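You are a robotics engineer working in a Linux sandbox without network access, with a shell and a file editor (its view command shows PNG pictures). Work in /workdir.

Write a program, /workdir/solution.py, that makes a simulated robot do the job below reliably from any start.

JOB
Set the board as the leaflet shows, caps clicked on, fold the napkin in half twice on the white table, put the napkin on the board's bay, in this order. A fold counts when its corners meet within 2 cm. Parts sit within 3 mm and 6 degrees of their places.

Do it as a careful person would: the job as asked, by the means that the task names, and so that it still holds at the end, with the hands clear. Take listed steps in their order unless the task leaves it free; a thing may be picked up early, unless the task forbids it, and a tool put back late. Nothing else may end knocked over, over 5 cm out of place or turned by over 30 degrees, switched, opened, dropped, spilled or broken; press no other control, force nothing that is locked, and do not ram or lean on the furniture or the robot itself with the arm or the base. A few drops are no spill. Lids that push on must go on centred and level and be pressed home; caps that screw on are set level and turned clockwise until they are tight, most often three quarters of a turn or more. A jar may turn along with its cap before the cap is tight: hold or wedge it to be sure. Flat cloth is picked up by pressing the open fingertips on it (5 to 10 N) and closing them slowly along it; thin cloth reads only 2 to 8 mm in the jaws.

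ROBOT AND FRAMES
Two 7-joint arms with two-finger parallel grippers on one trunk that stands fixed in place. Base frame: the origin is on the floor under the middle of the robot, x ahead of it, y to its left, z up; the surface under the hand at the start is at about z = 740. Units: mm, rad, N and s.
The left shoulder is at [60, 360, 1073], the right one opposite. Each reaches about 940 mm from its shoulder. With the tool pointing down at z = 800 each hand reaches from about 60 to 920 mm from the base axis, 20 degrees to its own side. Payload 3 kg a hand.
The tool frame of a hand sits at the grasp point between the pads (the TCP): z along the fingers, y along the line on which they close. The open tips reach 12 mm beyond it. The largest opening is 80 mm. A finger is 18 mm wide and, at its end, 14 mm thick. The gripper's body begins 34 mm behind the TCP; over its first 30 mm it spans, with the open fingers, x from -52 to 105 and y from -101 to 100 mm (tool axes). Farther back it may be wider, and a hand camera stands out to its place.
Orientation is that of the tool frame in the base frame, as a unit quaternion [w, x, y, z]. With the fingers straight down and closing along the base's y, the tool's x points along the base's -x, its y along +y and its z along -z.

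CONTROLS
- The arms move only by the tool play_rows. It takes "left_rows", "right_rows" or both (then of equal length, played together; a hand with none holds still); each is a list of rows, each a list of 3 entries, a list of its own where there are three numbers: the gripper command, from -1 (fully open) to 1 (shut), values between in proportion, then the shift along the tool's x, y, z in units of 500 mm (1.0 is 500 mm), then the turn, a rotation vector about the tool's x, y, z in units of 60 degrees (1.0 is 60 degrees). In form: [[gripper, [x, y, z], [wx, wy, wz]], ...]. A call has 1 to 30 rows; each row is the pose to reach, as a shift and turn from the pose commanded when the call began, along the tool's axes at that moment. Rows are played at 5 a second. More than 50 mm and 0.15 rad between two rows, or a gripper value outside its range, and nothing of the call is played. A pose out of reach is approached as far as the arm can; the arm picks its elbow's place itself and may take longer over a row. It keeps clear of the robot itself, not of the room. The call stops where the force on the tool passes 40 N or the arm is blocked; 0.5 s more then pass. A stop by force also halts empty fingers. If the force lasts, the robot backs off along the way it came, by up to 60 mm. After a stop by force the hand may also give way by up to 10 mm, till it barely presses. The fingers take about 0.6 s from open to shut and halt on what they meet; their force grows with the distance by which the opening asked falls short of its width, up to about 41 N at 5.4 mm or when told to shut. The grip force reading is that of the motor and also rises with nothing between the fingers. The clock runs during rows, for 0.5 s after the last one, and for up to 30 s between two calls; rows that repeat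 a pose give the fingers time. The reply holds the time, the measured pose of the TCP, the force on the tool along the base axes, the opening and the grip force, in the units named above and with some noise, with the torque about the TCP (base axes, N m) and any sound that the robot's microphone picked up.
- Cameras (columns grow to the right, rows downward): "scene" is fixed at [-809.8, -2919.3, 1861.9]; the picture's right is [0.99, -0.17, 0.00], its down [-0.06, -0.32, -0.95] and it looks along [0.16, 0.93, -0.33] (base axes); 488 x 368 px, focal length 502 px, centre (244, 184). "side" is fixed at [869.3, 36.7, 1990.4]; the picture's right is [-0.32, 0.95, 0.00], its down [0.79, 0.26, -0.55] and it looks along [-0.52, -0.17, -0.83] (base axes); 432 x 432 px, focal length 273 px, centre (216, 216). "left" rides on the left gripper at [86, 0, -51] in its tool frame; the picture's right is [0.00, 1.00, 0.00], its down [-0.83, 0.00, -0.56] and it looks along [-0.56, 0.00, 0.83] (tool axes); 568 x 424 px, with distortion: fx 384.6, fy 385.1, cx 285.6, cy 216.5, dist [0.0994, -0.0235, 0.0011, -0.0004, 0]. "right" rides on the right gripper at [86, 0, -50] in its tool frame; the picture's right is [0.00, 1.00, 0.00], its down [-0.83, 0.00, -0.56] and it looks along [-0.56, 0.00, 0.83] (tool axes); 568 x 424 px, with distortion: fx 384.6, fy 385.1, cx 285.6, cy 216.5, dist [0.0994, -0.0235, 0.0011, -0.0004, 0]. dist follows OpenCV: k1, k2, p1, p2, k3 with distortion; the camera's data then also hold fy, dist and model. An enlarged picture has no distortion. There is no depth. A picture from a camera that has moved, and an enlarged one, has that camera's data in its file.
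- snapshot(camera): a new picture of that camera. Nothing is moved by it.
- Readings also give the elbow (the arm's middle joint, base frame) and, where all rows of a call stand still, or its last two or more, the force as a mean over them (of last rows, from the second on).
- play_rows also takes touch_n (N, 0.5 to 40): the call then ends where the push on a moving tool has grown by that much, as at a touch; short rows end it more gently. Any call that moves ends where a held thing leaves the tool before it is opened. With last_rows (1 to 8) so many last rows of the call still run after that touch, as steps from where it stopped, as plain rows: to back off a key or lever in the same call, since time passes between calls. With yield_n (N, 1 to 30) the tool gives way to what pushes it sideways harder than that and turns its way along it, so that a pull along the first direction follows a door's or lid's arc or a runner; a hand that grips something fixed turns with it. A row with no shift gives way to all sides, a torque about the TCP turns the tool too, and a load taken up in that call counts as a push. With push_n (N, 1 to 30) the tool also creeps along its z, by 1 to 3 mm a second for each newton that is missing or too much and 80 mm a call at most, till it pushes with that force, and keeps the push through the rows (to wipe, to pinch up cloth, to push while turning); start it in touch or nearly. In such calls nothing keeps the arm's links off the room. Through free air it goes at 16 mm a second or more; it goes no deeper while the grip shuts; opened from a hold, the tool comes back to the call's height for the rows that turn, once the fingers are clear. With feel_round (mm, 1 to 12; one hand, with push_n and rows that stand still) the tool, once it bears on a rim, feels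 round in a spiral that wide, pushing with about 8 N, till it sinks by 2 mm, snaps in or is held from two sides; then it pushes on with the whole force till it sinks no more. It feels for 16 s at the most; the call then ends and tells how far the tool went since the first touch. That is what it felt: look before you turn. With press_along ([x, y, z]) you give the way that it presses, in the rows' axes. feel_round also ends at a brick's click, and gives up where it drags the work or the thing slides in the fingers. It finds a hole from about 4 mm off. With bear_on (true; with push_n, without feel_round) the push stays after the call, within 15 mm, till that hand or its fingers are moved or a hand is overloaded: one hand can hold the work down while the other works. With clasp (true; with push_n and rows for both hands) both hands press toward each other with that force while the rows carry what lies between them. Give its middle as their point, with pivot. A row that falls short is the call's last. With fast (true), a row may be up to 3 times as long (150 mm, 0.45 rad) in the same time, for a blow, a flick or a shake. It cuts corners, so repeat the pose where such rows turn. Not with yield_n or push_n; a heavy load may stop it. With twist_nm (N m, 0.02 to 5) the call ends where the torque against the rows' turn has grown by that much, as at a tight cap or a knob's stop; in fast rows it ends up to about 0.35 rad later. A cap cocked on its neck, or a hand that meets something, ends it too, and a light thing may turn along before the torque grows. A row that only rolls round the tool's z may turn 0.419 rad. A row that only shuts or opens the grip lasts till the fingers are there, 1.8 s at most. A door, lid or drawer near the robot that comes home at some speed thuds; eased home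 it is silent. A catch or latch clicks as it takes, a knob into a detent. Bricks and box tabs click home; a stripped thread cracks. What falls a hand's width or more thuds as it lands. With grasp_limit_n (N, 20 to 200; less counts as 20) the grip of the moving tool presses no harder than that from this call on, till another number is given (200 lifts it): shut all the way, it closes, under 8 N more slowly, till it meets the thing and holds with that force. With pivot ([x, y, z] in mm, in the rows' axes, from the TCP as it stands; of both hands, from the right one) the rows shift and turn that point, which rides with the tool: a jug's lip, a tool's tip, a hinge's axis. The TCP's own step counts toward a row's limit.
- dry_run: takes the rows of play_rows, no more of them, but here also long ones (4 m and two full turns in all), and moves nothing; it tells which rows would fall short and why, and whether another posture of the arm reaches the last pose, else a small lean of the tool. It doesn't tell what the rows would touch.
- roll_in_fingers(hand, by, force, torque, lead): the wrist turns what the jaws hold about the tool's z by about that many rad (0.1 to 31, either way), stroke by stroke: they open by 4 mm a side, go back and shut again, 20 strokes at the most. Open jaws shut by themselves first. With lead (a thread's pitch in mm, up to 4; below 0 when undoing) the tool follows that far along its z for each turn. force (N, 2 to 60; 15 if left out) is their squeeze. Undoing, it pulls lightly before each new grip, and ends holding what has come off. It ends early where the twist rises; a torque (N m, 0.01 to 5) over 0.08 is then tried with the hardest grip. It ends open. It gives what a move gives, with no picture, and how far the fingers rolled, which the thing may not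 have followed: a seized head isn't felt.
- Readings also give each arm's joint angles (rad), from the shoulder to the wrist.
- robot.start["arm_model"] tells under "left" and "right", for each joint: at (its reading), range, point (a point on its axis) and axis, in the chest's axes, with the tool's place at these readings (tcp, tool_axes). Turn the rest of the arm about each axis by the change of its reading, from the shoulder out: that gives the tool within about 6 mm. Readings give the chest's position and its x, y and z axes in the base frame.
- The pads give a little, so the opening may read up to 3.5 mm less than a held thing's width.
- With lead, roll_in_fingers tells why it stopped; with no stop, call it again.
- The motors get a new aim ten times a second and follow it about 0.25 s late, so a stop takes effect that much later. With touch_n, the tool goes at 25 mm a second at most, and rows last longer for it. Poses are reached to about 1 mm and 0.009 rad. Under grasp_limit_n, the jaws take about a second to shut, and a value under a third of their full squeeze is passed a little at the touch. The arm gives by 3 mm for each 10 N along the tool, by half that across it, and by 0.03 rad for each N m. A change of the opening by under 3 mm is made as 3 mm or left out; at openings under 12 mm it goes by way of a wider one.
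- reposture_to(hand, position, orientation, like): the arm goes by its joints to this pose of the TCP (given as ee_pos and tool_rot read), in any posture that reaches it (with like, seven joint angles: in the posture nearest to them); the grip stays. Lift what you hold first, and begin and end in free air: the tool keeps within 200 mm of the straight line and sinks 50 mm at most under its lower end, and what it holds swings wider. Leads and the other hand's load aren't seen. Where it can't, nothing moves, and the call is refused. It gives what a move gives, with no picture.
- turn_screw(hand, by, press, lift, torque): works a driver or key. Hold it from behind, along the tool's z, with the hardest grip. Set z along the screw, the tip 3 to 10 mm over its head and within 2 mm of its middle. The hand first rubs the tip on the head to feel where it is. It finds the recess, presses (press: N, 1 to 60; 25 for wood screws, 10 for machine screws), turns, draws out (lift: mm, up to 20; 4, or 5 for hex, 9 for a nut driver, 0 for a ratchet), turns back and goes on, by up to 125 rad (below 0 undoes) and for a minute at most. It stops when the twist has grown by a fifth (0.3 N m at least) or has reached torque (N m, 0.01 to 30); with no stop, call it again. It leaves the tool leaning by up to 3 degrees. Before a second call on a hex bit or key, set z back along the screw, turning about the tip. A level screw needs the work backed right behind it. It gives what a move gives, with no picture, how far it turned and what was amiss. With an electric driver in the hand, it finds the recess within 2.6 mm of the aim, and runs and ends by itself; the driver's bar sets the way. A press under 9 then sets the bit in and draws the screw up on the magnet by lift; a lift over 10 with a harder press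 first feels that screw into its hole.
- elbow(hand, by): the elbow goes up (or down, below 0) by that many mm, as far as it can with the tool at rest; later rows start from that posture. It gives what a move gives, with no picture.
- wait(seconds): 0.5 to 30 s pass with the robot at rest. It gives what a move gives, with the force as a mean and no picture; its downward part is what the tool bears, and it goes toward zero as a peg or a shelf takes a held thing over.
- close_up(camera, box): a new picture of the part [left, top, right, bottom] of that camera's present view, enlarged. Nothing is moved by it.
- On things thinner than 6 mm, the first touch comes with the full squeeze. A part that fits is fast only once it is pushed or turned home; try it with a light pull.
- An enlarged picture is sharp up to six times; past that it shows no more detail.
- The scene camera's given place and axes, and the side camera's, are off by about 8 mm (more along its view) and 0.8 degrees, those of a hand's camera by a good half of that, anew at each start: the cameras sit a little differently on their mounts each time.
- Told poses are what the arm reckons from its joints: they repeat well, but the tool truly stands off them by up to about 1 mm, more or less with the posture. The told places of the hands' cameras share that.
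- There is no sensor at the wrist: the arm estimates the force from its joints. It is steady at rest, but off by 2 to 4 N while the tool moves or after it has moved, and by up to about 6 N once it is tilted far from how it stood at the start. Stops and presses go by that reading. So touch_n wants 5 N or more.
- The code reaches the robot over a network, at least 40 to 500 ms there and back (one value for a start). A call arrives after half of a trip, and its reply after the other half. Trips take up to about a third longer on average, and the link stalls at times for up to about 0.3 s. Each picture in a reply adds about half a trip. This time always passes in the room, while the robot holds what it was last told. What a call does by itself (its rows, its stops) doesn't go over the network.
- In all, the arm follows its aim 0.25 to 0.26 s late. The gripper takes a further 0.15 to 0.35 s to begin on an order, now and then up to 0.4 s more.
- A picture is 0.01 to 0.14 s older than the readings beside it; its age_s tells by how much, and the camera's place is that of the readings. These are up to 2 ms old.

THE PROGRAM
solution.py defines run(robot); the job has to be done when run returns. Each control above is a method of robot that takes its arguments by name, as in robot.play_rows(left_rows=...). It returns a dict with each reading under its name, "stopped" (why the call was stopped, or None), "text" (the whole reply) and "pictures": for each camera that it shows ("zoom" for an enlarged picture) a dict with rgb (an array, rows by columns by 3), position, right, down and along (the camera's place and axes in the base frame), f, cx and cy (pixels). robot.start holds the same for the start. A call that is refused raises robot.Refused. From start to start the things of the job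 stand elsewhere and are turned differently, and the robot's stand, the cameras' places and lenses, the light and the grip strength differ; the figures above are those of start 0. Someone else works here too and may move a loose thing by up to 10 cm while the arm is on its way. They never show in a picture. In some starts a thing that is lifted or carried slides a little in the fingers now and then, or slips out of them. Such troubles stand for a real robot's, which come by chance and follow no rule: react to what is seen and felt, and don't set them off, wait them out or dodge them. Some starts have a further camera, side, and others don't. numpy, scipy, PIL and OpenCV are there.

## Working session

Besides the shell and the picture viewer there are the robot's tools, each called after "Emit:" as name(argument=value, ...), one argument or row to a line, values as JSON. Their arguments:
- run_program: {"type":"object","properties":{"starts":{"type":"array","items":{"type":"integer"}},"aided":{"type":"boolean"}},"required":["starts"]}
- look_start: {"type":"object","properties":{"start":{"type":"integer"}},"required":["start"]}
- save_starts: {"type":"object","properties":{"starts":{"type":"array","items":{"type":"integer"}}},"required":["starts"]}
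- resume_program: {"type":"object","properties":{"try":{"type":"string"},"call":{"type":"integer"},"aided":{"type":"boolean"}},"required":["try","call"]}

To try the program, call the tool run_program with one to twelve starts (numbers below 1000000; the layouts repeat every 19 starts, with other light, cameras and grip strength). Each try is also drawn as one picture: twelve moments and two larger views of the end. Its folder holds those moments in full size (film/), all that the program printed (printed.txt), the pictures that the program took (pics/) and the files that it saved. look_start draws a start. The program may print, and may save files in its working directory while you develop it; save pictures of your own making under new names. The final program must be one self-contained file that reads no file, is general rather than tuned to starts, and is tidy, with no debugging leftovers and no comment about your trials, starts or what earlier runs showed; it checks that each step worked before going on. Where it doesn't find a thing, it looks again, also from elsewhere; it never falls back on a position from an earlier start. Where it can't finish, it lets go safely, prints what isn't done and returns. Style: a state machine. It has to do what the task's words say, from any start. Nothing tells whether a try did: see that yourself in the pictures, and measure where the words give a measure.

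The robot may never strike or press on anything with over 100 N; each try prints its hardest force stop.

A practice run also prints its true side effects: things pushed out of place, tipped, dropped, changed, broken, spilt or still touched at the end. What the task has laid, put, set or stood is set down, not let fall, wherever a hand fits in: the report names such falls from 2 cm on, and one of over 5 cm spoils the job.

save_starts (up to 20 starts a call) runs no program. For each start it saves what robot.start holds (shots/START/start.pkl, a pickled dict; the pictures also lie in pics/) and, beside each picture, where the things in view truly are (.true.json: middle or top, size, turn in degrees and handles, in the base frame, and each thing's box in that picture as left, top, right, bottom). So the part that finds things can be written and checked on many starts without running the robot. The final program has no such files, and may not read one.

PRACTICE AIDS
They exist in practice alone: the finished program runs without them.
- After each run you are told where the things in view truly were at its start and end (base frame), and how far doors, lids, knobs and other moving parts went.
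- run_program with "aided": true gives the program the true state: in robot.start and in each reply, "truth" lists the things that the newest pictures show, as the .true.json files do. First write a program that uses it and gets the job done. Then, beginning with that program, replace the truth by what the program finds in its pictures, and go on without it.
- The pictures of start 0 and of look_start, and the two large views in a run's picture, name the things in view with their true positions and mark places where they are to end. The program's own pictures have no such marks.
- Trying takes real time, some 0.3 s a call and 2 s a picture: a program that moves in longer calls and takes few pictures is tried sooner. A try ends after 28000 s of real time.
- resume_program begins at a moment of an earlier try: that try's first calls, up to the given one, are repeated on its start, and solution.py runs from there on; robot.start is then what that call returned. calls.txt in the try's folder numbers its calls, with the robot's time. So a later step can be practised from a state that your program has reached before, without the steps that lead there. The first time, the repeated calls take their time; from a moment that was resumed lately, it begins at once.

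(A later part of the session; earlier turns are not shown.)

Emit:
run_program(
  starts=[1103,1106,1107,1108,1109,1110,1111,1112,1115,1117,1118,1119],
)

```text
start 1103: the program ran to its end; ended at 758 s after 347 calls; force stops 0; side effects: none; picture: runs/053_start1103/film.png
truly, at the start (base frame, mm): small martini glass middle [709.0, 278.0, 796.0], turned 79.0 degrees; copper cup middle [762.0, 52.0, 761.0], turned 104.0 degrees; olive dish middle [568.0, -259.0, 753.0], turned -177.0 degrees; vermouth atomiser middle [781.0, -255.0, 778.0], turned -109.0 degrees; small carafe middle [774.0, -191.0, 784.0], turned -75.0 degrees; carafe stopper middle [772.0, 239.0, 752.0], turned 61.0 degrees; atomiser cap middle [604.0, 43.0, 753.0], turned -51.0 degrees; napkin middle [528.0, 155.0, 740.0], its own corners [[395.0, 291.0, 741.0], [391.0, 31.0, 742.0], [654.0, 24.0, 741.0], [658.0, 284.0, 741.0]], 100% lying open; white table top [725.0, 460.0, 740.0], turned 90.0 degrees; board's bay top [500.0, -110.0, 753.0], turned -90.0 degrees; plum bitters bottle middle [657.0, -445.0, 792.0], turned 12.0 degrees; lemon bitters bottle middle [575.0, -445.0, 792.0], turned 12.0 degrees; orange bitters bottle middle [740.0, -445.0, 792.0], turned 0.0 degrees; martini board middle [565.0, -110.0, 751.0], turned -90.0 degrees; small holder middle [710.0, 154.0, 746.0], turned -90.0 degrees
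truly, at the end (base frame, mm): small martini glass middle [690.0, -45.0, 809.0], turned 54.0 degrees; copper cup middle [691.0, -172.0, 774.0], turned 106.0 degrees; olive dish middle [632.0, -105.0, 766.0], turned 142.0 degrees; vermouth atomiser middle [624.0, -184.0, 791.0], turned -69.0 degrees; small carafe middle [691.0, -172.0, 801.0], turned -71.0 degrees; carafe stopper middle [691.0, -172.0, 846.0], turned -70.0 degrees; atomiser cap middle [624.0, -184.0, 823.0], turned -40.0 degrees; napkin middle [486.0, -109.0, 757.0], its own corners [[455.0, -22.0, 762.0], [460.0, -33.0, 754.0], [458.0, -33.0, 754.0], [467.0, -21.0, 754.0]], 27% lying open; white table top [725.0, 460.0, 740.0], turned 90.0 degrees; board's bay top [500.0, -110.0, 753.0], turned -90.0 degrees; yellow dust cap middle [462.0, -570.0, 757.0], turned 90.0 degrees; purple dust cap middle [462.0, -620.0, 757.0], turned 90.0 degrees; purple dasher middle [514.0, -570.0, 772.0], turned 90.0 degrees; red dust cap middle [462.0, -520.0, 757.0], turned 90.0 degrees; red dasher middle [514.0, -620.0, 772.0], turned 90.0 degrees; green dasher middle [514.0, -520.0, 772.0], turned 90.0 degrees
The board is set and the napkin lies in its bay.

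start 1106: the program ran to its end; ended at 798 s after 374 calls; force stops 0; side effects: none; picture: runs/053_start1106/film.png
truly, at the start (base frame, mm): small martini glass middle [794.0, 380.0, 796.0], turned -77.0 degrees; copper cup middle [833.0, 134.0, 761.0], turned 65.0 degrees; olive dish middle [677.0, -332.0, 753.0], turned -16.0 degrees; vermouth atomiser middle [440.0, -304.0, 778.0], turned 8.0 degrees; small carafe middle [494.0, -256.0, 784.0], turned 173.0 degrees; napkin middle [578.0, 155.0, 740.0], its own corners [[445.0, 291.0, 741.0], [441.0, 31.0, 742.0], [704.0, 24.0, 741.0], [708.0, 284.0, 741.0]], 100% lying open; white table top [775.0, 460.0, 740.0], turned 90.0 degrees; board's bay top [550.0, -110.0, 753.0], turned -90.0 degrees; green t-shirt middle [604.0, 651.0, 753.0], its own corners (two of the hem, then the upper outer ends) [[798.0, 426.0, 742.0], [799.0, 847.0, 741.0], [479.0, 905.0, 752.0], [494.0, 418.0, 776.0]], the middle of its top edge [467.0, 662.0, 743.0], 45% lying open; martini board middle [615.0, -110.0, 751.0], turned -90.0 degrees; lemon bitters bottle middle [625.0, -445.0, 792.0], turned 12.0 degrees; plum bitters bottle middle [707.0, -445.0, 792.0], turned 12.0 degrees; orange dasher middle [564.0, -470.0, 772.0], turned 90.0 degrees; orange bitters bottle middle [790.0, -445.0, 792.0], turned 0.0 degrees; folded green t-shirt middle [623.0, 1076.0, 769.0], turned -89.0 degrees
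truly, at the end (base frame, mm): small martini glass middle [740.0, -45.0, 809.0], turned -109.0 degrees; copper cup middle [741.0, -171.0, 774.0], turned 33.0 degrees; olive dish middle [681.0, -105.0, 766.0], turned 58.0 degrees; vermouth atomiser middle [673.0, -183.0, 791.0], turned 26.0 degrees; small carafe middle [740.0, -171.0, 801.0], turned 176.0 degrees; atomiser cap middle [673.0, -183.0, 823.0], turned 164.0 degrees; napkin middle [537.0, -113.0, 757.0], its own corners [[500.0, -31.0, 762.0], [510.0, -36.0, 754.0], [507.0, -39.0, 754.0], [511.0, -28.0, 754.0]], 27% lying open; white table top [775.0, 460.0, 740.0], turned 90.0 degrees; board's bay top [550.0, -110.0, 753.0], turned -90.0 degrees; yellow dust cap middle [512.0, -570.0, 757.0], turned 90.0 degrees; purple dust cap middle [512.0, -620.0, 757.0], turned 90.0 degrees; red dust cap middle [512.0, -520.0, 757.0], turned 90.0 degrees; orange dust cap middle [512.0, -670.0, 757.0], turned 90.0 degrees; purple dasher middle [564.0, -570.0, 772.0], turned 90.0 degrees; red dasher middle [564.0, -620.0, 772.0], turned 90.0 degrees; dasher holder middle [538.0, -595.0, 747.0], turned -90.0 degrees
The board is set and the napkin lies in its bay.

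start 1107: the program ran to its end; ended at 855 s after 443 calls; force stops 0; side effects: none; picture: runs/053_start1107/film.png
truly, at the start (base frame, mm): small martini glass middle [817.0, 171.0, 796.0], turned 115.0 degrees; copper cup middle [769.0, -1.0, 761.0], turned -139.0 degrees; olive dish middle [547.0, -333.0, 753.0], turned -118.0 degrees; vermouth atomiser middle [438.0, -355.0, 778.0], turned -178.0 degrees; small carafe middle [777.0, -99.0, 784.0], turned 155.0 degrees; carafe stopper middle [727.0, 289.0, 752.0], turned 71.0 degrees; atomiser cap middle [782.0, 162.0, 752.0], turned 30.0 degrees; napkin middle [517.0, 113.0, 740.0], its own corners [[362.0, 224.0, 741.0], [402.0, -32.0, 742.0], [662.0, 5.0, 741.0], [622.0, 262.0, 741.0]], 100% lying open; white table top [725.0, 410.0, 740.0], turned 90.0 degrees; board's bay top [500.0, -160.0, 753.0], turned -90.0 degrees; martini board middle [565.0, -160.0, 751.0], turned -90.0 degrees; small holder middle [717.0, 124.0, 746.0], turned -83.0 degrees; lemon bitters bottle middle [575.0, -495.0, 792.0], turned 12.0 degrees
truly, at the end (base frame, mm): small martini glass middle [690.0, -95.0, 809.0], turned 93.0 degrees; copper cup middle [690.0, -222.0, 774.0], turned -169.0 degrees; olive dish middle [631.0, -155.0, 766.0], turned -101.0 degrees; vermouth atomiser middle [624.0, -234.0, 791.0], turned -130.0 degrees; small carafe middle [689.0, -222.0, 801.0], turned 147.0 degrees; atomiser cap middle [624.0, -234.0, 823.0], turned 144.0 degrees; napkin middle [485.0, -157.0, 758.0], its own corners [[457.0, -71.0, 762.0], [461.0, -79.0, 754.0], [460.0, -81.0, 754.0], [468.0, -70.0, 754.0]], 27% lying open; white table top [725.0, 410.0, 740.0], turned 90.0 degrees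; board's bay top [500.0, -160.0, 753.0], turned -90.0 degrees; red dust cap middle [462.0, -570.0, 757.0], turned 90.0 degrees; yellow dust cap middle [462.0, -620.0, 757.0], turned 90.0 degrees; green dasher middle [514.0, -570.0, 772.0], turned 90.0 degrees; blue dust cap middle [462.0, -520.0, 757.0], turned 90.0 degrees; purple dasher middle [514.0, -620.0, 772.0], turned 90.0 degrees; orange dasher middle [514.0, -520.0, 772.0], turned 90.0 degrees; purple dust cap middle [462.0, -670.0, 757.0], turned 90.0 degrees
The board is set and the napkin lies in its bay.

start 1108: the program ran to its end; ended at 747 s after 365 calls; force stops 0; side effects: none; picture: runs/053_start1108/film.png
truly, at the start (base frame, mm): small martini glass middle [814.0, 234.0, 796.0], turned 113.0 degrees; copper cup middle [731.0, -46.0, 761.0], turned 79.0 degrees; olive dish middle [473.0, -387.0, 753.0], turned 62.0 degrees; vermouth atomiser middle [561.0, -405.0, 778.0], turned 94.0 degrees; small carafe middle [714.0, -374.0, 784.0], turned -126.0 degrees; carafe stopper middle [737.0, 184.0, 752.0], turned 158.0 degrees; atomiser cap middle [798.0, 13.0, 752.0], turned -44.0 degrees; napkin middle [521.0, 96.0, 740.0], its own corners [[396.0, 239.0, 741.0], [377.0, -20.0, 742.0], [639.0, -42.0, 741.0], [658.0, 217.0, 741.0]], 100% lying open; white table top [725.0, 360.0, 740.0], turned 90.0 degrees; board's bay top [500.0, -210.0, 753.0], turned -90.0 degrees; small holder middle [710.0, 54.0, 746.0], turned -90.0 degrees; martini board middle [565.0, -210.0, 751.0], turned -90.0 degrees; lemon bitters bottle middle [575.0, -545.0, 792.0], turned 12.0 degrees; orange dasher middle [514.0, -570.0, 772.0], turned 90.0 degrees; plum bitters bottle middle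 [657.0, -545.0, 792.0], turned 12.0 degrees
truly, at the end (base frame, mm): small martini glass middle [691.0, -145.0, 809.0], turned 84.0 degrees; copper cup middle [691.0, -272.0, 774.0], turned 1.0 degrees; olive dish middle [631.0, -205.0, 766.0], turned 70.0 degrees; vermouth atomiser middle [623.0, -284.0, 791.0], turned 121.0 degrees; small carafe middle [690.0, -273.0, 801.0], turned -117.0 degrees; carafe stopper middle [690.0, -273.0, 846.0], turned 108.0 degrees; atomiser cap middle [623.0, -284.0, 824.0], turned -63.0 degrees; napkin middle [496.0, -211.0, 757.0], its own corners [[480.0, -124.0, 760.0], [483.0, -122.0, 754.0], [481.0, -135.0, 755.0], [490.0, -124.0, 754.0]], 27% lying open; white table top [725.0, 360.0, 740.0], turned 90.0 degrees; board's bay top [500.0, -210.0, 753.0], turned -90.0 degrees; blue dust cap middle [462.0, -570.0, 757.0], turned 90.0 degrees; red dust cap middle [462.0, -620.0, 757.0], turned 90.0 degrees; orange dasher middle [514.0, -570.0, 772.0], turned 90.0 degrees; green dasher middle [514.0, -620.0, 772.0], turned 90.0 degrees; yellow dust cap middle [462.0, -670.0, 757.0], turned 90.0 degrees; purple dasher middle [514.0, -670.0, 772.0], turned 90.0 degrees
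The board is set and the napkin lies in its bay.

start 1109: the program ran to its end; ended at 811 s after 405 calls; force stops 0; side effects: none; picture: runs/053_start1109/film.png
truly, at the start (base frame, mm): small martini glass middle [716.0, 170.0, 796.0], turned 74.0 degrees; copper cup middle [680.0, 8.0, 761.0], turned 87.0 degrees; olive dish middle [425.0, -388.0, 753.0], turned -1.0 degrees; vermouth atomiser middle [556.0, -375.0, 778.0], turned 139.0 degrees; small carafe middle [633.0, -384.0, 784.0], turned -142.0 degrees; carafe stopper middle [531.0, 210.0, 752.0], turned 172.0 degrees; atomiser cap middle [588.0, 165.0, 750.0], turned -163.0 degrees; napkin middle [406.0, 64.0, 740.0], its own corners [[285.0, 212.0, 741.0], [259.0, -47.0, 742.0], [520.0, -77.0, 741.0], [546.0, 182.0, 741.0]], 100% lying open; white table top [625.0, 360.0, 740.0], turned 90.0 degrees; board's bay top [400.0, -210.0, 753.0], turned -90.0 degrees; martini board middle [465.0, -210.0, 751.0], turned -90.0 degrees; lemon bitters bottle middle [475.0, -545.0, 792.0], turned 12.0 degrees; small holder middle [603.0, 88.0, 746.0], turned -77.0 degrees; plum bitters bottle middle [557.0, -545.0, 792.0], turned 12.0 degrees; orange bitters bottle middle [640.0, -545.0, 792.0], turned 0.0 degrees
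truly, at the end (base frame, mm): small martini glass middle [590.0, -144.0, 809.0], turned 46.0 degrees; copper cup middle [590.0, -272.0, 774.0], turned 111.0 degrees; olive dish middle [531.0, -205.0, 766.0], turned 12.0 degrees; vermouth atomiser middle [524.0, -284.0, 791.0], turned 99.0 degrees; small carafe middle [591.0, -272.0, 801.0], turned -134.0 degrees; atomiser cap middle [524.0, -284.0, 824.0], turned -170.0 degrees; napkin middle [401.0, -217.0, 757.0], its own corners [[376.0, -132.0, 758.0], [382.0, -136.0, 754.0], [380.0, -139.0, 755.0], [388.0, -131.0, 754.0]], 26% lying open; white table top [625.0, 360.0, 740.0], turned 90.0 degrees; board's bay top [400.0, -210.0, 753.0], turned -90.0 degrees; lemon bitters bottle middle [475.0, -545.0, 792.0], turned 12.0 degrees; orange dasher middle [414.0, -570.0, 772.0], turned 90.0 degrees; green dasher middle [414.0, -620.0, 772.0], turned 90.0 degrees; purple dasher middle [414.0, -670.0, 772.0], turned 90.0 degrees; green t-shirt middle [454.0, 551.0, 753.0], its own corners (two of the hem, then the upper outer ends) [[649.0, 326.0, 742.0], [649.0, 746.0, 741.0], [329.0, 805.0, 752.0], [344.0, 318.0, 776.0]], the middle of its top edge [317.0, 561.0, 743.0], 45% lying open; plum bitters bottle middle [557.0, -545.0, 792.0], turned 12.0 degrees; red dasher middle [414.0, -720.0, 772.0], turned 90.0 degrees
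carry: it slipped out of the fingers
The board is set and the napkin lies in its bay.

start 1110: the program ran to its end; ended at 886 s after 417 calls; force stops 0; side effects: none; picture: runs/053_start1110/film.png
truly, at the start (base frame, mm): small martini glass middle [673.0, 282.0, 796.0], turned 179.0 degrees; copper cup middle [767.0, 4.0, 761.0], turned 90.0 degrees; olive dish middle [890.0, -330.0, 753.0], turned -113.0 degrees; vermouth atomiser middle [630.0, -324.0, 778.0], turned 69.0 degrees; small carafe middle [568.0, -312.0, 784.0], turned 20.0 degrees; carafe stopper middle [671.0, 9.0, 753.0], turned -179.0 degrees; atomiser cap middle [844.0, 197.0, 752.0], turned -22.0 degrees; napkin middle [578.0, 105.0, 740.0], its own corners [[445.0, 241.0, 741.0], [441.0, -19.0, 742.0], [704.0, -26.0, 741.0], [708.0, 234.0, 741.0]], 100% lying open; white table top [775.0, 410.0, 740.0], turned 90.0 degrees; board's bay top [550.0, -160.0, 753.0], turned -90.0 degrees; martini board middle [615.0, -160.0, 751.0], turned -90.0 degrees; small holder middle [760.0, 104.0, 746.0], turned -90.0 degrees; lemon bitters bottle middle [625.0, -495.0, 792.0], turned 12.0 degrees; plum bitters bottle middle [707.0, -495.0, 792.0], turned 12.0 degrees; orange bitters bottle middle [790.0, -495.0, 792.0], turned 0.0 degrees; leaflet middle [936.0, -65.0, 873.0], turned -95.0 degrees
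truly, at the end (base frame, mm): small martini glass middle [740.0, -95.0, 809.0], turned 151.0 degrees; copper cup middle [740.0, -221.0, 774.0], turned 145.0 degrees; olive dish middle [680.0, -155.0, 766.0], turned -163.0 degrees; vermouth atomiser middle [674.0, -233.0, 791.0], turned 37.0 degrees; small carafe middle [740.0, -222.0, 801.0], turned 24.0 degrees; atomiser cap middle [674.0, -233.0, 823.0], turned -54.0 degrees; napkin middle [551.0, -161.0, 757.0], its own corners [[536.0, -72.0, 757.0], [547.0, -77.0, 754.0], [542.0, -82.0, 755.0], [546.0, -73.0, 754.0]], 27% lying open; white table top [775.0, 410.0, 740.0], turned 90.0 degrees; board's bay top [550.0, -160.0, 753.0], turned -90.0 degrees; red dust cap middle [512.0, -570.0, 757.0], turned 90.0 degrees; yellow dust cap middle [512.0, -620.0, 757.0], turned 90.0 degrees; blue dust cap middle [512.0, -520.0, 757.0], turned 90.0 degrees; purple dust cap middle [512.0, -670.0, 757.0], turned 90.0 degrees; green dasher middle [564.0, -570.0, 772.0], turned 90.0 degrees; purple dasher middle [564.0, -620.0, 772.0], turned 90.0 degrees; orange dasher middle [564.0, -520.0, 772.0], turned 90.0 degrees
pinch_middle: the fingers did not take one clean pleat
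pinch_middle: the fingers did not take one clean pleat
The board is set and the napkin lies in its bay.

start 1111: the program ran to its end; ended at 764 s after 404 calls; force stops 0; side effects: none; picture: runs/053_start1111/film.png
truly, at the start (base frame, mm): small martini glass middle [783.0, 268.0, 796.0], turned 31.0 degrees; copper cup middle [823.0, 58.0, 761.0], turned -90.0 degrees; olive dish middle [782.0, -268.0, 753.0], turned -37.0 degrees; vermouth atomiser middle [449.0, -250.0, 778.0], turned 120.0 degrees; small carafe middle [695.0, -263.0, 784.0], turned -151.0 degrees; carafe stopper middle [844.0, 170.0, 752.0], turned -175.0 degrees; atomiser cap middle [661.0, 191.0, 753.0], turned -168.0 degrees; napkin middle [578.0, 155.0, 740.0], its own corners [[445.0, 291.0, 741.0], [441.0, 31.0, 742.0], [704.0, 24.0, 741.0], [708.0, 284.0, 741.0]], 100% lying open; white table top [775.0, 460.0, 740.0], turned 90.0 degrees; board's bay top [550.0, -110.0, 753.0], turned -90.0 degrees; martini board middle [615.0, -110.0, 751.0], turned -90.0 degrees; lemon bitters bottle middle [625.0, -445.0, 792.0], turned 12.0 degrees; plum bitters bottle middle [707.0, -445.0, 792.0], turned 12.0 degrees; orange dasher middle [564.0, -470.0, 772.0], turned 90.0 degrees; orange bitters bottle middle [790.0, -445.0, 792.0], turned 0.0 degrees; small holder middle [760.0, 154.0, 746.0], turned -90.0 degrees
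truly, at the end (base frame, mm): small martini glass middle [740.0, -45.0, 809.0], turned 7.0 degrees; copper cup middle [741.0, -172.0, 774.0], turned -117.0 degrees; olive dish middle [681.0, -105.0, 766.0], turned -12.0 degrees; vermouth atomiser middle [674.0, -183.0, 791.0], turned 119.0 degrees; small carafe middle [741.0, -172.0, 801.0], turned -145.0 degrees; carafe stopper middle [741.0, -172.0, 846.0], turned 158.0 degrees; atomiser cap middle [674.0, -183.0, 823.0], turned 165.0 degrees; napkin middle [546.0, -109.0, 757.0], its own corners [[527.0, -22.0, 758.0], [530.0, -21.0, 754.0], [529.0, -32.0, 755.0], [533.0, -22.0, 755.0]], 28% lying open; white table top [775.0, 460.0, 740.0], turned 90.0 degrees; board's bay top [550.0, -110.0, 753.0], turned -90.0 degrees; yellow dust cap middle [512.0, -570.0, 757.0], turned 90.0 degrees; purple dust cap middle [512.0, -620.0, 757.0], turned 90.0 degrees; red dust cap middle [512.0, -520.0, 757.0], turned 90.0 degrees; orange dust cap middle [512.0, -670.0, 757.0], turned 90.0 degrees; purple dasher middle [564.0, -570.0, 772.0], turned 90.0 degrees; red dasher middle [564.0, -620.0, 772.0], turned 90.0 degrees
The board is set and the napkin lies in its bay.

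start 1112: the program ran to its end; ended at 663 s after 383 calls; force stops 0; side effects: none; picture: runs/053_start1112/film.png
truly, at the start (base frame, mm): small martini glass middle [777.0, 265.0, 796.0], turned -62.0 degrees; copper cup middle [772.0, -3.0, 761.0], turned 90.0 degrees; olive dish middle [559.0, -376.0, 753.0], turned -140.0 degrees; vermouth atomiser middle [779.0, -314.0, 778.0], turned -68.0 degrees; small carafe middle [703.0, -343.0, 784.0], turned -47.0 degrees; carafe stopper middle [820.0, 55.0, 752.0], turned 27.0 degrees; atomiser cap middle [630.0, -24.0, 752.0], turned 112.0 degrees; napkin middle [581.0, 178.0, 740.0], its own corners [[454.0, 320.0, 741.0], [438.0, 61.0, 742.0], [700.0, 41.0, 741.0], [716.0, 300.0, 741.0]], 100% lying open; white table top [775.0, 410.0, 740.0], turned 90.0 degrees; board's bay top [550.0, -160.0, 753.0], turned -90.0 degrees; purple dust cap middle [512.0, -670.0, 757.0], turned 90.0 degrees; orange dust cap middle [512.0, -720.0, 757.0], turned 90.0 degrees; yellow dust cap middle [512.0, -620.0, 757.0], turned 90.0 degrees; red dust cap middle [512.0, -570.0, 757.0], turned 90.0 degrees; dasher holder middle [538.0, -645.0, 747.0], turned -90.0 degrees; red dasher middle [564.0, -670.0, 772.0], turned 90.0 degrees
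truly, at the end (base frame, mm): small martini glass middle [740.0, -95.0, 809.0], turned -89.0 degrees; copper cup middle [741.0, -222.0, 774.0], turned 54.0 degrees; olive dish middle [680.0, -155.0, 766.0], turned -70.0 degrees; vermouth atomiser middle [673.0, -234.0, 791.0], turned -10.0 degrees; small carafe middle [741.0, -221.0, 801.0], turned -39.0 degrees; atomiser cap middle [673.0, -234.0, 823.0], turned 32.0 degrees; napkin middle [542.0, -160.0, 757.0], its own corners [[522.0, -75.0, 757.0], [524.0, -74.0, 754.0], [522.0, -84.0, 755.0], [531.0, -74.0, 754.0]], 27% lying open; white table top [775.0, 410.0, 740.0], turned 90.0 degrees; board's bay top [550.0, -160.0, 753.0], turned -90.0 degrees; red dust cap middle [512.0, -570.0, 757.0], turned 90.0 degrees; yellow dust cap middle [512.0, -620.0, 757.0], turned 90.0 degrees; blue dust cap middle [512.0, -520.0, 757.0], turned 90.0 degrees; purple dust cap middle [512.0, -670.0, 757.0], turned 90.0 degrees; green dasher middle [564.0, -570.0, 772.0], turned 90.0 degrees; purple dasher middle [564.0, -620.0, 772.0], turned 90.0 degrees; orange dasher middle [564.0, -520.0, 772.0], turned 90.0 degrees
The board is set and the napkin lies in its bay.

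start 1115: the program ran to its end; ended at 690 s after 355 calls; force stops 0; side effects: none; picture: runs/053_start1115/film.png
truly, at the start (base frame, mm): small martini glass middle [751.0, 230.0, 796.0], turned 16.0 degrees; copper cup middle [781.0, -97.0, 761.0], turned -85.0 degrees; olive dish middle [721.0, -369.0, 753.0], turned -98.0 degrees; vermouth atomiser middle [473.0, -394.0, 778.0], turned 84.0 degrees; small carafe middle [647.0, -380.0, 784.0], turned 137.0 degrees; carafe stopper middle [798.0, 10.0, 752.0], turned -53.0 degrees; atomiser cap middle [597.0, 19.0, 753.0], turned 128.0 degrees; napkin middle [528.0, 55.0, 740.0], its own corners [[395.0, 191.0, 741.0], [391.0, -69.0, 742.0], [654.0, -76.0, 741.0], [658.0, 184.0, 741.0]], 100% lying open; white table top [725.0, 360.0, 740.0], turned 90.0 degrees; board's bay top [500.0, -210.0, 753.0], turned -90.0 degrees; martini board middle [565.0, -210.0, 751.0], turned -90.0 degrees; lemon bitters bottle middle [575.0, -545.0, 792.0], turned 12.0 degrees; plum bitters bottle middle [657.0, -545.0, 792.0], turned 12.0 degrees; orange bitters bottle middle [740.0, -545.0, 792.0], turned 0.0 degrees; small holder middle [710.0, 54.0, 746.0], turned -90.0 degrees; dasher holder middle [488.0, -695.0, 747.0], turned -90.0 degrees
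truly, at the end (base frame, mm): small martini glass middle [690.0, -145.0, 809.0], turned -11.0 degrees; copper cup middle [691.0, -272.0, 774.0], turned -98.0 degrees; olive dish middle [631.0, -205.0, 766.0], turned -72.0 degrees; vermouth atomiser middle [624.0, -284.0, 791.0], turned 62.0 degrees; small carafe middle [691.0, -271.0, 801.0], turned 148.0 degrees; atomiser cap middle [624.0, -284.0, 823.0], turned 101.0 degrees; napkin middle [491.0, -207.0, 757.0], its own corners [[472.0, -117.0, 760.0], [478.0, -126.0, 754.0], [476.0, -127.0, 754.0], [483.0, -118.0, 755.0]], 27% lying open; white table top [725.0, 360.0, 740.0], turned 90.0 degrees; board's bay top [500.0, -210.0, 753.0], turned -90.0 degrees; blue dust cap middle [462.0, -570.0, 757.0], turned 90.0 degrees; red dust cap middle [462.0, -620.0, 757.0], turned 90.0 degrees; orange dasher middle [514.0, -570.0, 772.0], turned 90.0 degrees; green dasher middle [514.0, -620.0, 772.0], turned 90.0 degrees; yellow dust cap middle [462.0, -670.0, 757.0], turned 90.0 degrees; purple dasher middle [514.0, -670.0, 772.0], turned 90.0 degrees; lemon bitters bottle middle [575.0, -545.0, 792.0], turned 12.0 degrees
The board is set and the napkin lies in its bay.

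start 1117: the program ran to its end; ended at 778 s after 370 calls; force stops 0; side effects: none; picture: runs/053_start1117/film.png
truly, at the start (base frame, mm): small martini glass middle [805.0, 214.0, 796.0], turned -99.0 degrees; copper cup middle [682.0, 279.0, 761.0], turned -130.0 degrees; olive dish middle [631.0, -314.0, 753.0], turned 82.0 degrees; vermouth atomiser middle [446.0, -314.0, 778.0], turned -17.0 degrees; small carafe middle [789.0, -329.0, 784.0], turned 131.0 degrees; carafe stopper middle [757.0, 6.0, 752.0], turned -134.0 degrees; atomiser cap middle [707.0, 86.0, 753.0], turned 8.0 degrees; napkin middle [578.0, 105.0, 740.0], its own corners [[445.0, 241.0, 741.0], [441.0, -19.0, 742.0], [704.0, -26.0, 741.0], [708.0, 234.0, 741.0]], 100% lying open; white table top [775.0, 410.0, 740.0], turned 90.0 degrees; board's bay top [550.0, -160.0, 753.0], turned -90.0 degrees; martini board middle [615.0, -160.0, 751.0], turned -90.0 degrees; lemon bitters bottle middle [625.0, -495.0, 792.0], turned 12.0 degrees; plum bitters bottle middle [707.0, -495.0, 792.0], turned 12.0 degrees; small holder middle [760.0, 104.0, 746.0], turned -90.0 degrees; orange bitters bottle middle [790.0, -495.0, 792.0], turned 0.0 degrees; green t-shirt middle [604.0, 601.0, 753.0], its own corners (two of the hem, then the upper outer ends) [[798.0, 376.0, 742.0], [799.0, 797.0, 741.0], [479.0, 855.0, 752.0], [494.0, 368.0, 776.0]], the middle of its top edge [467.0, 612.0, 743.0], 45% lying open
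truly, at the end (base frame, mm): small martini glass middle [740.0, -95.0, 809.0], turned -121.0 degrees; copper cup middle [741.0, -222.0, 774.0], turned 172.0 degrees; olive dish middle [681.0, -155.0, 766.0], turned 51.0 degrees; vermouth atomiser middle [674.0, -233.0, 791.0], turned -52.0 degrees; small carafe middle [740.0, -223.0, 801.0], turned 139.0 degrees; atomiser cap middle [674.0, -233.0, 823.0], turned -5.0 degrees; napkin middle [537.0, -160.0, 758.0], its own corners [[507.0, -74.0, 763.0], [514.0, -82.0, 754.0], [511.0, -83.0, 754.0], [519.0, -73.0, 754.0]], 27% lying open; white table top [775.0, 410.0, 740.0], turned 90.0 degrees; board's bay top [550.0, -160.0, 753.0], turned -90.0 degrees; red dust cap middle [512.0, -570.0, 757.0], turned 90.0 degrees; yellow dust cap middle [512.0, -620.0, 757.0], turned 90.0 degrees; blue dust cap middle [512.0, -520.0, 757.0], turned 90.0 degrees; purple dust cap middle [512.0, -670.0, 757.0], turned 90.0 degrees; green dasher middle [564.0, -570.0, 772.0], turned 90.0 degrees; purple dasher middle [564.0, -620.0, 772.0], turned 90.0 degrees; orange dasher middle [564.0, -520.0, 772.0], turned 90.0 degrees
The board is set and the napkin lies in its bay.

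start 1118: the program ran to its end; ended at 691 s after 411 calls; force stops 1, the hardest at 40 N; side effects: none; picture: runs/053_start1118/film.png
truly, at the start (base frame, mm): small martini glass middle [696.0, 199.0, 796.0], turned 175.0 degrees; copper cup middle [587.0, -7.0, 761.0], turned 92.0 degrees; olive dish middle [484.0, -321.0, 753.0], turned -49.0 degrees; vermouth atomiser middle [308.0, -356.0, 778.0], turned -62.0 degrees; small carafe middle [618.0, -333.0, 784.0], turned -51.0 degrees; atomiser cap middle [530.0, 204.0, 753.0], turned -122.0 degrees; napkin middle [428.0, 105.0, 740.0], its own corners [[295.0, 241.0, 741.0], [291.0, -19.0, 742.0], [554.0, -26.0, 741.0], [558.0, 234.0, 741.0]], 100% lying open; white table top [625.0, 410.0, 740.0], turned 90.0 degrees; board's bay top [400.0, -160.0, 753.0], turned -90.0 degrees; small holder middle [610.0, 104.0, 746.0], turned -90.0 degrees; leaflet middle [768.0, -132.0, 873.0], turned -92.0 degrees; martini board middle [465.0, -160.0, 751.0], turned -90.0 degrees; orange bitters bottle middle [640.0, -495.0, 792.0], turned 0.0 degrees; plum bitters bottle middle [557.0, -495.0, 792.0], turned 12.0 degrees; lemon bitters bottle middle [475.0, -495.0, 792.0], turned 12.0 degrees
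truly, at the end (base frame, mm): small martini glass middle [590.0, -95.0, 809.0], turned 148.0 degrees; copper cup middle [590.0, -221.0, 774.0], turned 28.0 degrees; olive dish middle [530.0, -155.0, 766.0], turned -51.0 degrees; vermouth atomiser middle [524.0, -234.0, 791.0], turned -17.0 degrees; small carafe middle [589.0, -222.0, 801.0], turned -42.0 degrees; napkin middle [474.0, 104.0, 743.0], its own corners [[529.0, 236.0, 741.0], [530.0, -22.0, 741.0], [536.0, -23.0, 742.0], [529.0, 235.0, 747.0]], 52% lying open; white table top [625.0, 410.0, 740.0], turned 90.0 degrees; board's bay top [400.0, -160.0, 753.0], turned -90.0 degrees; green dasher middle [414.0, -570.0, 772.0], turned 90.0 degrees; purple dasher middle [414.0, -620.0, 772.0], turned 90.0 degrees; lemon bitters bottle middle [475.0, -495.0, 792.0], turned 12.0 degrees; orange dasher middle [414.0, -520.0, 772.0], turned 90.0 degrees; red dust cap middle [362.0, -570.0, 757.0], turned 90.0 degrees; red dasher middle [414.0, -670.0, 772.0], turned 90.0 degrees; green t-shirt middle [454.0, 601.0, 753.0], its own corners (two of the hem, then the upper outer ends) [[648.0, 376.0, 742.0], [649.0, 796.0, 741.0], [329.0, 855.0, 752.0], [344.0, 368.0, 776.0]], the middle of its top edge [317.0, 612.0, 743.0], 45% lying open; yellow dust cap middle [362.0, -620.0, 757.0], turned 90.0 degrees
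pinch_end: the fingers did not take both layers cleanly
pinch_end: the fingers did not take both layers cleanly
pinch_end: the fingers did not take both layers cleanly
pinch_end: the fingers did not take both layers cleanly
pinch_end: the fingers did not take both layers cleanly
pinch_end: the fingers did not take both layers cleanly
Not done: napkin.

start 1119: the program ran to its end; ended at 824 s after 428 calls; force stops 0; side effects: none; picture: runs/053_start1119/film.png
truly, at the start (base frame, mm): small martini glass middle [758.0, 89.0, 796.0], turned 47.0 degrees; copper cup middle [646.0, 294.0, 761.0], turned 114.0 degrees; olive dish middle [359.0, -368.0, 753.0], turned 112.0 degrees; vermouth atomiser middle [708.0, -419.0, 778.0], turned 26.0 degrees; small carafe middle [433.0, -362.0, 784.0], turned 0.0 degrees; carafe stopper middle [641.0, 171.0, 752.0], turned 93.0 degrees; atomiser cap middle [642.0, 218.0, 752.0], turned 118.0 degrees; napkin middle [462.0, 66.0, 740.0], its own corners [[313.0, 185.0, 741.0], [340.0, -73.0, 742.0], [601.0, -50.0, 741.0], [575.0, 209.0, 741.0]], 100% lying open; white table top [675.0, 360.0, 740.0], turned 90.0 degrees; board's bay top [450.0, -210.0, 753.0], turned -90.0 degrees; martini board middle [515.0, -210.0, 751.0], turned -90.0 degrees; small holder middle [660.0, 54.0, 746.0], turned -90.0 degrees; lemon bitters bottle middle [525.0, -545.0, 792.0], turned 12.0 degrees; plum bitters bottle middle [607.0, -545.0, 792.0], turned 12.0 degrees; orange bitters bottle middle [690.0, -545.0, 792.0], turned 0.0 degrees
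truly, at the end (base frame, mm): small martini glass middle [640.0, -144.0, 809.0], turned 28.0 degrees; copper cup middle [640.0, -272.0, 774.0], turned 135.0 degrees; olive dish middle [580.0, -204.0, 766.0], turned 120.0 degrees; vermouth atomiser middle [574.0, -284.0, 791.0], turned 51.0 degrees; small carafe middle [640.0, -272.0, 801.0], turned 10.0 degrees; atomiser cap middle [574.0, -284.0, 823.0], turned 71.0 degrees; napkin middle [460.0, -212.0, 757.0], its own corners [[462.0, -125.0, 761.0], [465.0, -126.0, 754.0], [463.0, -130.0, 755.0], [475.0, -126.0, 754.0]], 27% lying open; white table top [675.0, 360.0, 740.0], turned 90.0 degrees; board's bay top [450.0, -210.0, 753.0], turned -90.0 degrees; orange dasher middle [464.0, -570.0, 772.0], turned 90.0 degrees; green dasher middle [464.0, -620.0, 772.0], turned 90.0 degrees; lemon bitters bottle middle [525.0, -545.0, 792.0], turned 12.0 degrees; blue dust cap middle [412.0, -570.0, 757.0], turned 90.0 degrees; red dust cap middle [412.0, -620.0, 757.0], turned 90.0 degrees; purple dasher middle [464.0, -670.0, 772.0], turned 90.0 degrees; yellow dust cap middle [412.0, -670.0, 757.0], turned 90.0 degrees
The board is set and the napkin lies in its bay.
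```

```bash
cd /workdir; grep -n snapshot runs/053_start1118/calls.txt | tail -18 | tr '\n' ';'; echo; tail -102 runs/053_start1118/calls.txt | awk '{d=$2-p; p=$2; printf "%s:%s%.1f ", $1, substr($4,1,1), d}'; python pz.py 053_start1118 4 0.55 -12 0
```

```text
294:294 485.5 s snapshot;298:298 493.5 s snapshot;301:301 496.6 s snapshot;304:304 500.2 s snapshot;309:309 510.4 s snapshot;310:310 510.7 s snapshot;323:323 541.7 s snapshot;327:327 547.3 s snapshot;338:338 566.4 s snapshot;342:342 572.0 s snapshot;353:353 591.0 s snapshot;357:357 596.6 s snapshot;368:368 616.3 s snapshot;372:372 621.9 s snapshot;383:383 641.1 s snapshot;387:387 646.7 s snapshot;398:398 666.3 s snapshot;402:402 672.0 s snapshot;
310:s510.7 311:p1.4 312:p1.4 313:p1.2 314:p1.0 315:p2.8 316:p5.4 317:p4.2 318:p2.3 319:p1.6 320:p4.3 321:p4.2 322:p1.1 323:s0.1 324:p3.1 325:p1.4 326:p1.0 327:s0.1 328:p1.3 329:p1.5 330:p3.8 331:p1.2 332:p1.0 333:p2.6 334:p1.9 335:p1.6 336:p3.0 337:p1.0 338:s0.2 339:p3.1 340:p1.3 341:p1.1 342:s0.1 343:p1.3 344:p1.4 345:p3.8 346:p1.7 347:p1.0 348:p2.6 349:p1.4 350:p1.7 351:p3.0 352:p1.0 353:s0.1 354:p3.2 355:p1.3 356:p1.0 357:s0.1 358:p1.4 359:p1.5 360:p3.8 361:p1.4 362:p1.0 363:p2.6 364:p2.3 365:p1.6 366:p3.0 367:p1.0 368:s0.1 369:p3.2 370:p1.3 371:p1.0 372:s0.1 373:p1.4 374:p1.5 375:p3.8 376:p1.3 377:p1.0 378:p2.6 379:p1.8 380:p1.7 381:p3.0 382:p1.0 383:s0.1 384:p3.2 385:p1.3 386:p1.0 387:s0.1 388:p1.4 389:p1.4 390:p4.4 391:p1.2 392:p1.0 393:p2.6 394:p1.8 395:p1.6 396:p3.1 397:p1.0 398:s0.1 399:p3.2 400:p1.4 401:p1.0 402:s0.1 403:p1.5 404:p1.4 405:p3.8 406:p1.4 407:p1.0 408:p2.7 409:p1.6 410:p1.6 411:p3.9 
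```

View /workdir/v/a.png

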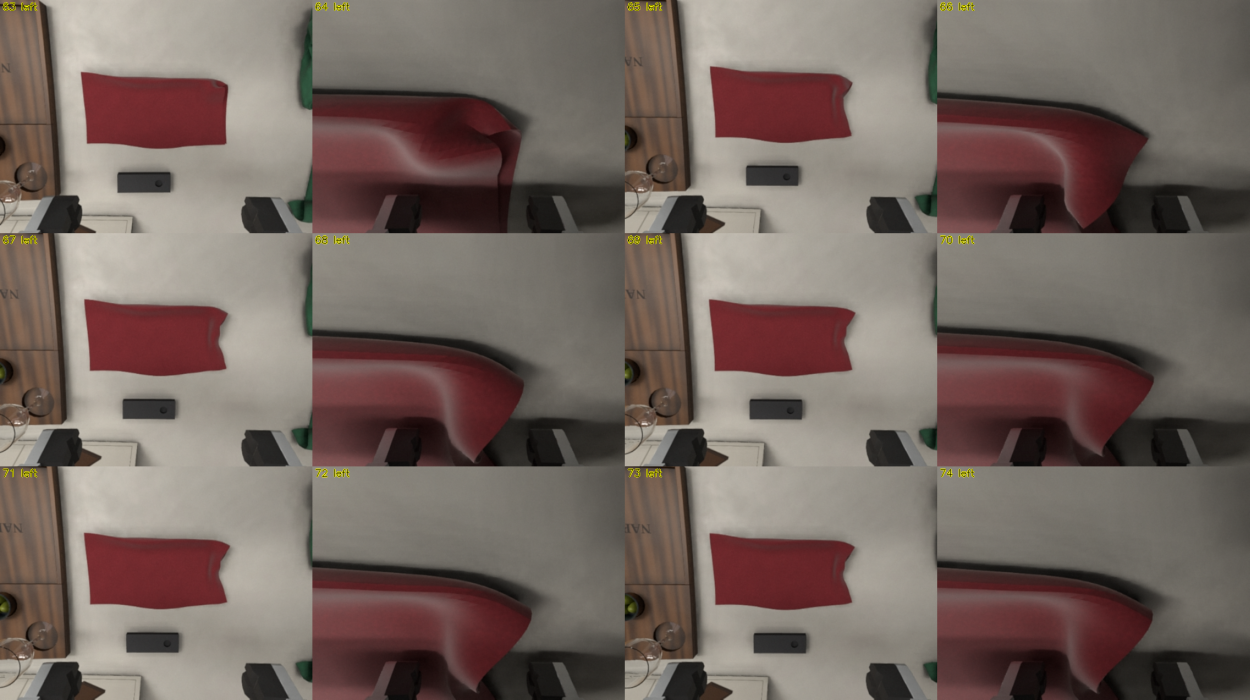

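```bash
cd /workdir; sed -n '/STATE pinch_middle/,/STATE first_fold/p' runs/044_start871/log.txt | cut -c1-300 | tail -9; grep -l "passed its limit" runs/04[0-8]_*/log.txt runs/052*/log.txt | while read f; do awk -v f=$f '/^STATE/{s=$2} /passed its limit/{print f, s, $0}' $f | cut -c1-290; done | grep -E "pinch|fold|napkin"; python cs.py 040 -v | cut -c1-150 | grep -E "X|w=\[[34]|,[34]\.[0-9]\]"; python cs.py 041 -v | cut -c1-200 | grep -E "X|w=\[[34]|,[34]\.[0-9]\]"; python cs.py 042 -v | cut -c1-200 | grep -E "X|w=\[[34]|,[34]\.[0-9]\]"
```

```text
  t=555.1 [2]  r [419.1, -8.2, 760.1] F=[-0.9, 0.6, -0.6] T=[-0.12, -0.16, 0.1] w=47.8 gf=0.0 l [425.6, 223.1, 760.6] F=[0.4, -0.5, 2.3] T=[0.03, -0.03, 0.01] w=47.8 gf=0.0
  SHOT 64 right pinch_middle [[295, 241, 741], [291, -19, 742], [554, -26, 741], [558, 234, 741]]
  SHOT 65 left pinch_middle [[295, 241, 741], [291, -19, 742], [554, -26, 741], [558, 234, 741]]
  t=557.2 [3]  r [420.3, -7.9, 753.7] F=[-0.9, 0.2, 0.7] T=[-0.05, -0.19, 0.16] w=47.6 gf=0.0 l [425.6, 223.1, 753.4] F=[-1.1, -0.4, 1.9] T=[0.0, 0.0, 0.11] w=47.8 gf=0.1
  t=559.1 [4] {'push_n': 10, 'grasp_limit_n': 200} r [420.2, -7.6, 753.8] F=[-0.9, 0.1, 0.1] T=[0.0, -0.08, 0.05] w=47.8 gf=0.0 l [425.3, 223.4, 753.2] F=[-0.9, -0.2, 0.1] T=[0.0, 0.01, 0.06] w=47.8 gf=0.1 STOP stopped in row 4 (left hand): the force on the tool passed its limit at 40 N (the reading
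  t=565.1 [2] {'push_n': 10, 'grasp_limit_n': 200} r [421.3, -6.7, 753.5] F=[-1.5, 0.8, 9.2] T=[-0.08, -0.06, 0.08] w=2.4 gf=6.3 l [426.0, 223.5, 752.9] F=[-0.2, -1.1, 2.9] T=[0.01, -0.07, -0.01] w=2.2 gf=16.2
  t=568.0 [11]  r [419.1, -8.7, 873.9] F=[-1.1, 0.5, -0.5] T=[0.1, -0.27, -0.04] w=2.3 gf=5.3 l [424.9, 223.9, 875.0] F=[-0.9, -2.7, -2.4] T=[0.11, -0.1, -0.03] w=2.2 gf=16.2
NOTE pinch_middle cap [2.4, 2.2]
STATE first_fold cap t=568 real=1617
runs/040_start767/log.txt pinch_middle   t=508.9 [4] {'push_n': 10, 'grasp_limit_n': 200} r [390.1, -47.6, 753.8] F=[-0.4, -0.3, 1.5] T=[-0.07, 0.23, 0.2] w=51.5 gf=0.1 l [416.9, 183.0, 753.7] F=[-1.0, -0.9, 7.3] T=[0.14, 0.16, -0.02] w=51.9 gf=0.5 STOP stopped in row 4 (left hand): the fo
runs/044_start871/log.txt pinch_middle   t=559.1 [4] {'push_n': 10, 'grasp_limit_n': 200} r [420.2, -7.6, 753.8] F=[-0.9, 0.1, 0.1] T=[0.0, -0.08, 0.05] w=47.8 gf=0.0 l [425.3, 223.4, 753.2] F=[-0.9, -0.2, 0.1] T=[0.0, 0.01, 0.06] w=47.8 gf=0.1 STOP stopped in row 4 (left hand): the force 
767 L7 {mode=full,ins=36} !F w=[4.3,2.0] firs:10 w=5.9 seco:12[1,6 -9,0 -3,-2] turn:13[-6,-2 6,-6 4,0] w=7.4 pinc:15[-7,-1 7,-6 4,0] lift:16[-11,-7 5,
770 L10 {mode=full,ins=32} FAIL(the dish is not under the fingers')) w=[4.3,2.4] firs:6 w=5.5 seco:10[-8,-2 -6,-1 -8,-6] turn:9[2,-2 5,-3 9,-1] w=4.1 
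763 L3  FAIL(it slipped out of the fingers')) FAIL(it slipped out of the fingers')) FAIL(the atomiser does not go into its pl) FAIL(list index out of range')) w=[3.8,2.0] firs:3 w=5.5 seco:11[1,-5 -2,
764 L4  X([6.0,4.8],) X([5.2,4.0],) w=[2.0,2.0] firs:4 w=5.6 seco:11[-11,2 -4,0 -8,-1] turn:8[1,-5 3,-3 6,-4] w=3.2 pinc:18[-10,-10 4,-2 -3,-9] lift:18[-8,-14 4,-2 -1,-11] down:21[-2,-19 2,1 4,-15] dr
769 L9  w=[4.0,2.0] firs:8 w=5.6 seco:11[-11,3 -7,-1 -7,-1] turn:10[-1,-7 6,-4 6,-5] !L w=3.1 pinc:23[-16,-14 5,-3 -8,-11] lift:25[-15,-16 6,-2 -7,-12] down:23[-7,-20 1,1 -1,-15] drag:18[-10,-15 1,-1 
771 L11  w=[4.0,2.2] firs:11 w=5.8 seco:10[-9,-4 -10,-1 -6,-7] turn:10[5,-2 8,-7 9,1] !L w=3.2 pinc:10[1,-5 8,-6 8,2] lift:12[-2,-9 7,-7 7,-1] down:19[-7,-14 1,3 5,-4] drag:15[-5,-7 1,0 8,-2]
772 L12  FAIL(it slipped out of the fingers')) w=[3.4,4.2] firs:6 w=5.3 seco:9[1,4 -6,-1 -4,-4] turn:12[-6,-1 6,-4 6,0] !L w=3.4 pinc:13[-7,1 5,-4 5,1] lift:15[-9,-4 6,-4 5,0] down:31[-24,-11 4,3 5,-4
773 L13  w=[3.7,1.9] firs:7 w=5.6 seco:6[-6,2 -6,1 -5,-4] turn:8[-2,-2 3,-5 5,0] !L w=6.2 pinc:9[-4,-1 4,-5 5,0] lift:13[-8,-5 3,-1 1,-4] down:13[-6,-8 0,1 4,-6] drag:11[-6,-5 0,1 4,-5]
779 L0 {ins=32,roll=2} X([5.4,2.2],) X([7.0,2.2],) w=[2.2,2.2] firs:4 w=5.8 seco:12[-11,0 -5,1 -8,-3] turn:9[1,-4 3,-3 7,-3] X(13.4,) reco:14[-6,0 4,-3 5,-1] X(13.4,)
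784 L5 {ins=26,roll=2} w=[2.1,2.3] firs:7 w=5.7 seco:7[-5,2 -7,1 -5,-2] turn:7[-2,-3 4,-5 4,-2] w=10.1 pinc:10[-5,-1 4,-5 4,-1] dumm:10[-7,-2 2,-5 3,-2] turn:12[-9,-2 3,-4 3,-1] !L X(0.0,) reco:17[-14
785 L6 {ins=26} w=[3.8,4.2] firs:5 !L w=5.4 seco:8[-3,8 -5,0 -3,2] turn:10[-6,-6 4,-4 1,-4] w=3.5 pinc:25[-18,-14 5,-4 -8,-12] dumm:25[-17,-16 4,-2 -6,-12] turn:25[-20,-10 4,-3 -9,-10] w=2.6 pinc:27[-
796 L17 {ins=32,last=6} w=[3.9,2.0] firs:9 w=6.2 seco:11[-9,6 -8,-1 -8,1] turn:11[-4,-6 5,-4 4,-5] !L !L w=7.3 pinc:23[-15,-13 6,-3 -5,-11] dumm:24[-13,-14 7,-2 -2,-10] turn:23[-17,-10 6,-4 -5,-9] w=5
798 L0 {ins=26,roll=2} X([5.8,2.0],) w=[2.0,2.0] firs:5 w=7.5 seco:15[-3,-8 -5,1 -7,-14] turn:14[4,4 2,-5 13,5] X(0.0,) reco:15[-1,6 2,-1 12,7] !L w=3.8 pinc:15[0,6 3,1 13,7] dumm:17[1,6 2,4 15,2] tur
803 L5 {ins=26} w=[1.9,1.9] firs:5 !L w=5.7 !L seco:8[-2,6 -4,1 -4,0] turn:11[-5,-5 3,-4 3,-2] !L X(0.0,) reco:14[-8,1 2,-3 1,-1] w=3.7 pinc:14[-8,2 3,-3 1,0] dumm:17[-10,3 4,-1 -1,2] turn:18[-11,7 3,
804 L6 {ins=32,last=6} w=[2.0,3.9] firs:7 X(4.2,) reco:16 X(11.2,) reco:9 X(10.9,) reco:6 !L X(10.4,)
815 L17 {ins=32,roll=2} X([5.4,2.2],) w=[2.2,2.2] firs:8 X(4.3,) reco:8 !L X(3.2,) reco:9 !L w=5.1 !L seco:17[1,2 -8,-3 -8,-13] turn:19[-5,0 9,-4 14,3] !L w=4.6 pinc:21[-9,-4 8,-4 11,2] dumm:23[-10,0 
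817 L0 {ins=26} w=[4.2,2.1] firs:23 w=5.5 seco:22[-1,4 -21,-6 -8,-10] turn:24[-5,-1 18,-10 12,2] X(0.0,) reco:30[-10,0 19,-10 10,4] !L X(0.0,) reco:32[-11,1 19,-10 10,4] X(1.8,) reco:31[-11,1 18,-10 9
823 L6 {ins=32,roll=2} w=[1.9,4.4] firs:6 w=5.5 seco:7[0,3 -6,1 -3,-4] turn:12[-5,-1 4,-5 5,0] !L w=4.1 pinc:15[-6,-2 4,-5 5,1] dumm:14[-6,-4 3,-5 6,-3] turn:14[-6,-3 3,-4 6,-2] !L w=3.3 pinc:15[-6,-9
```

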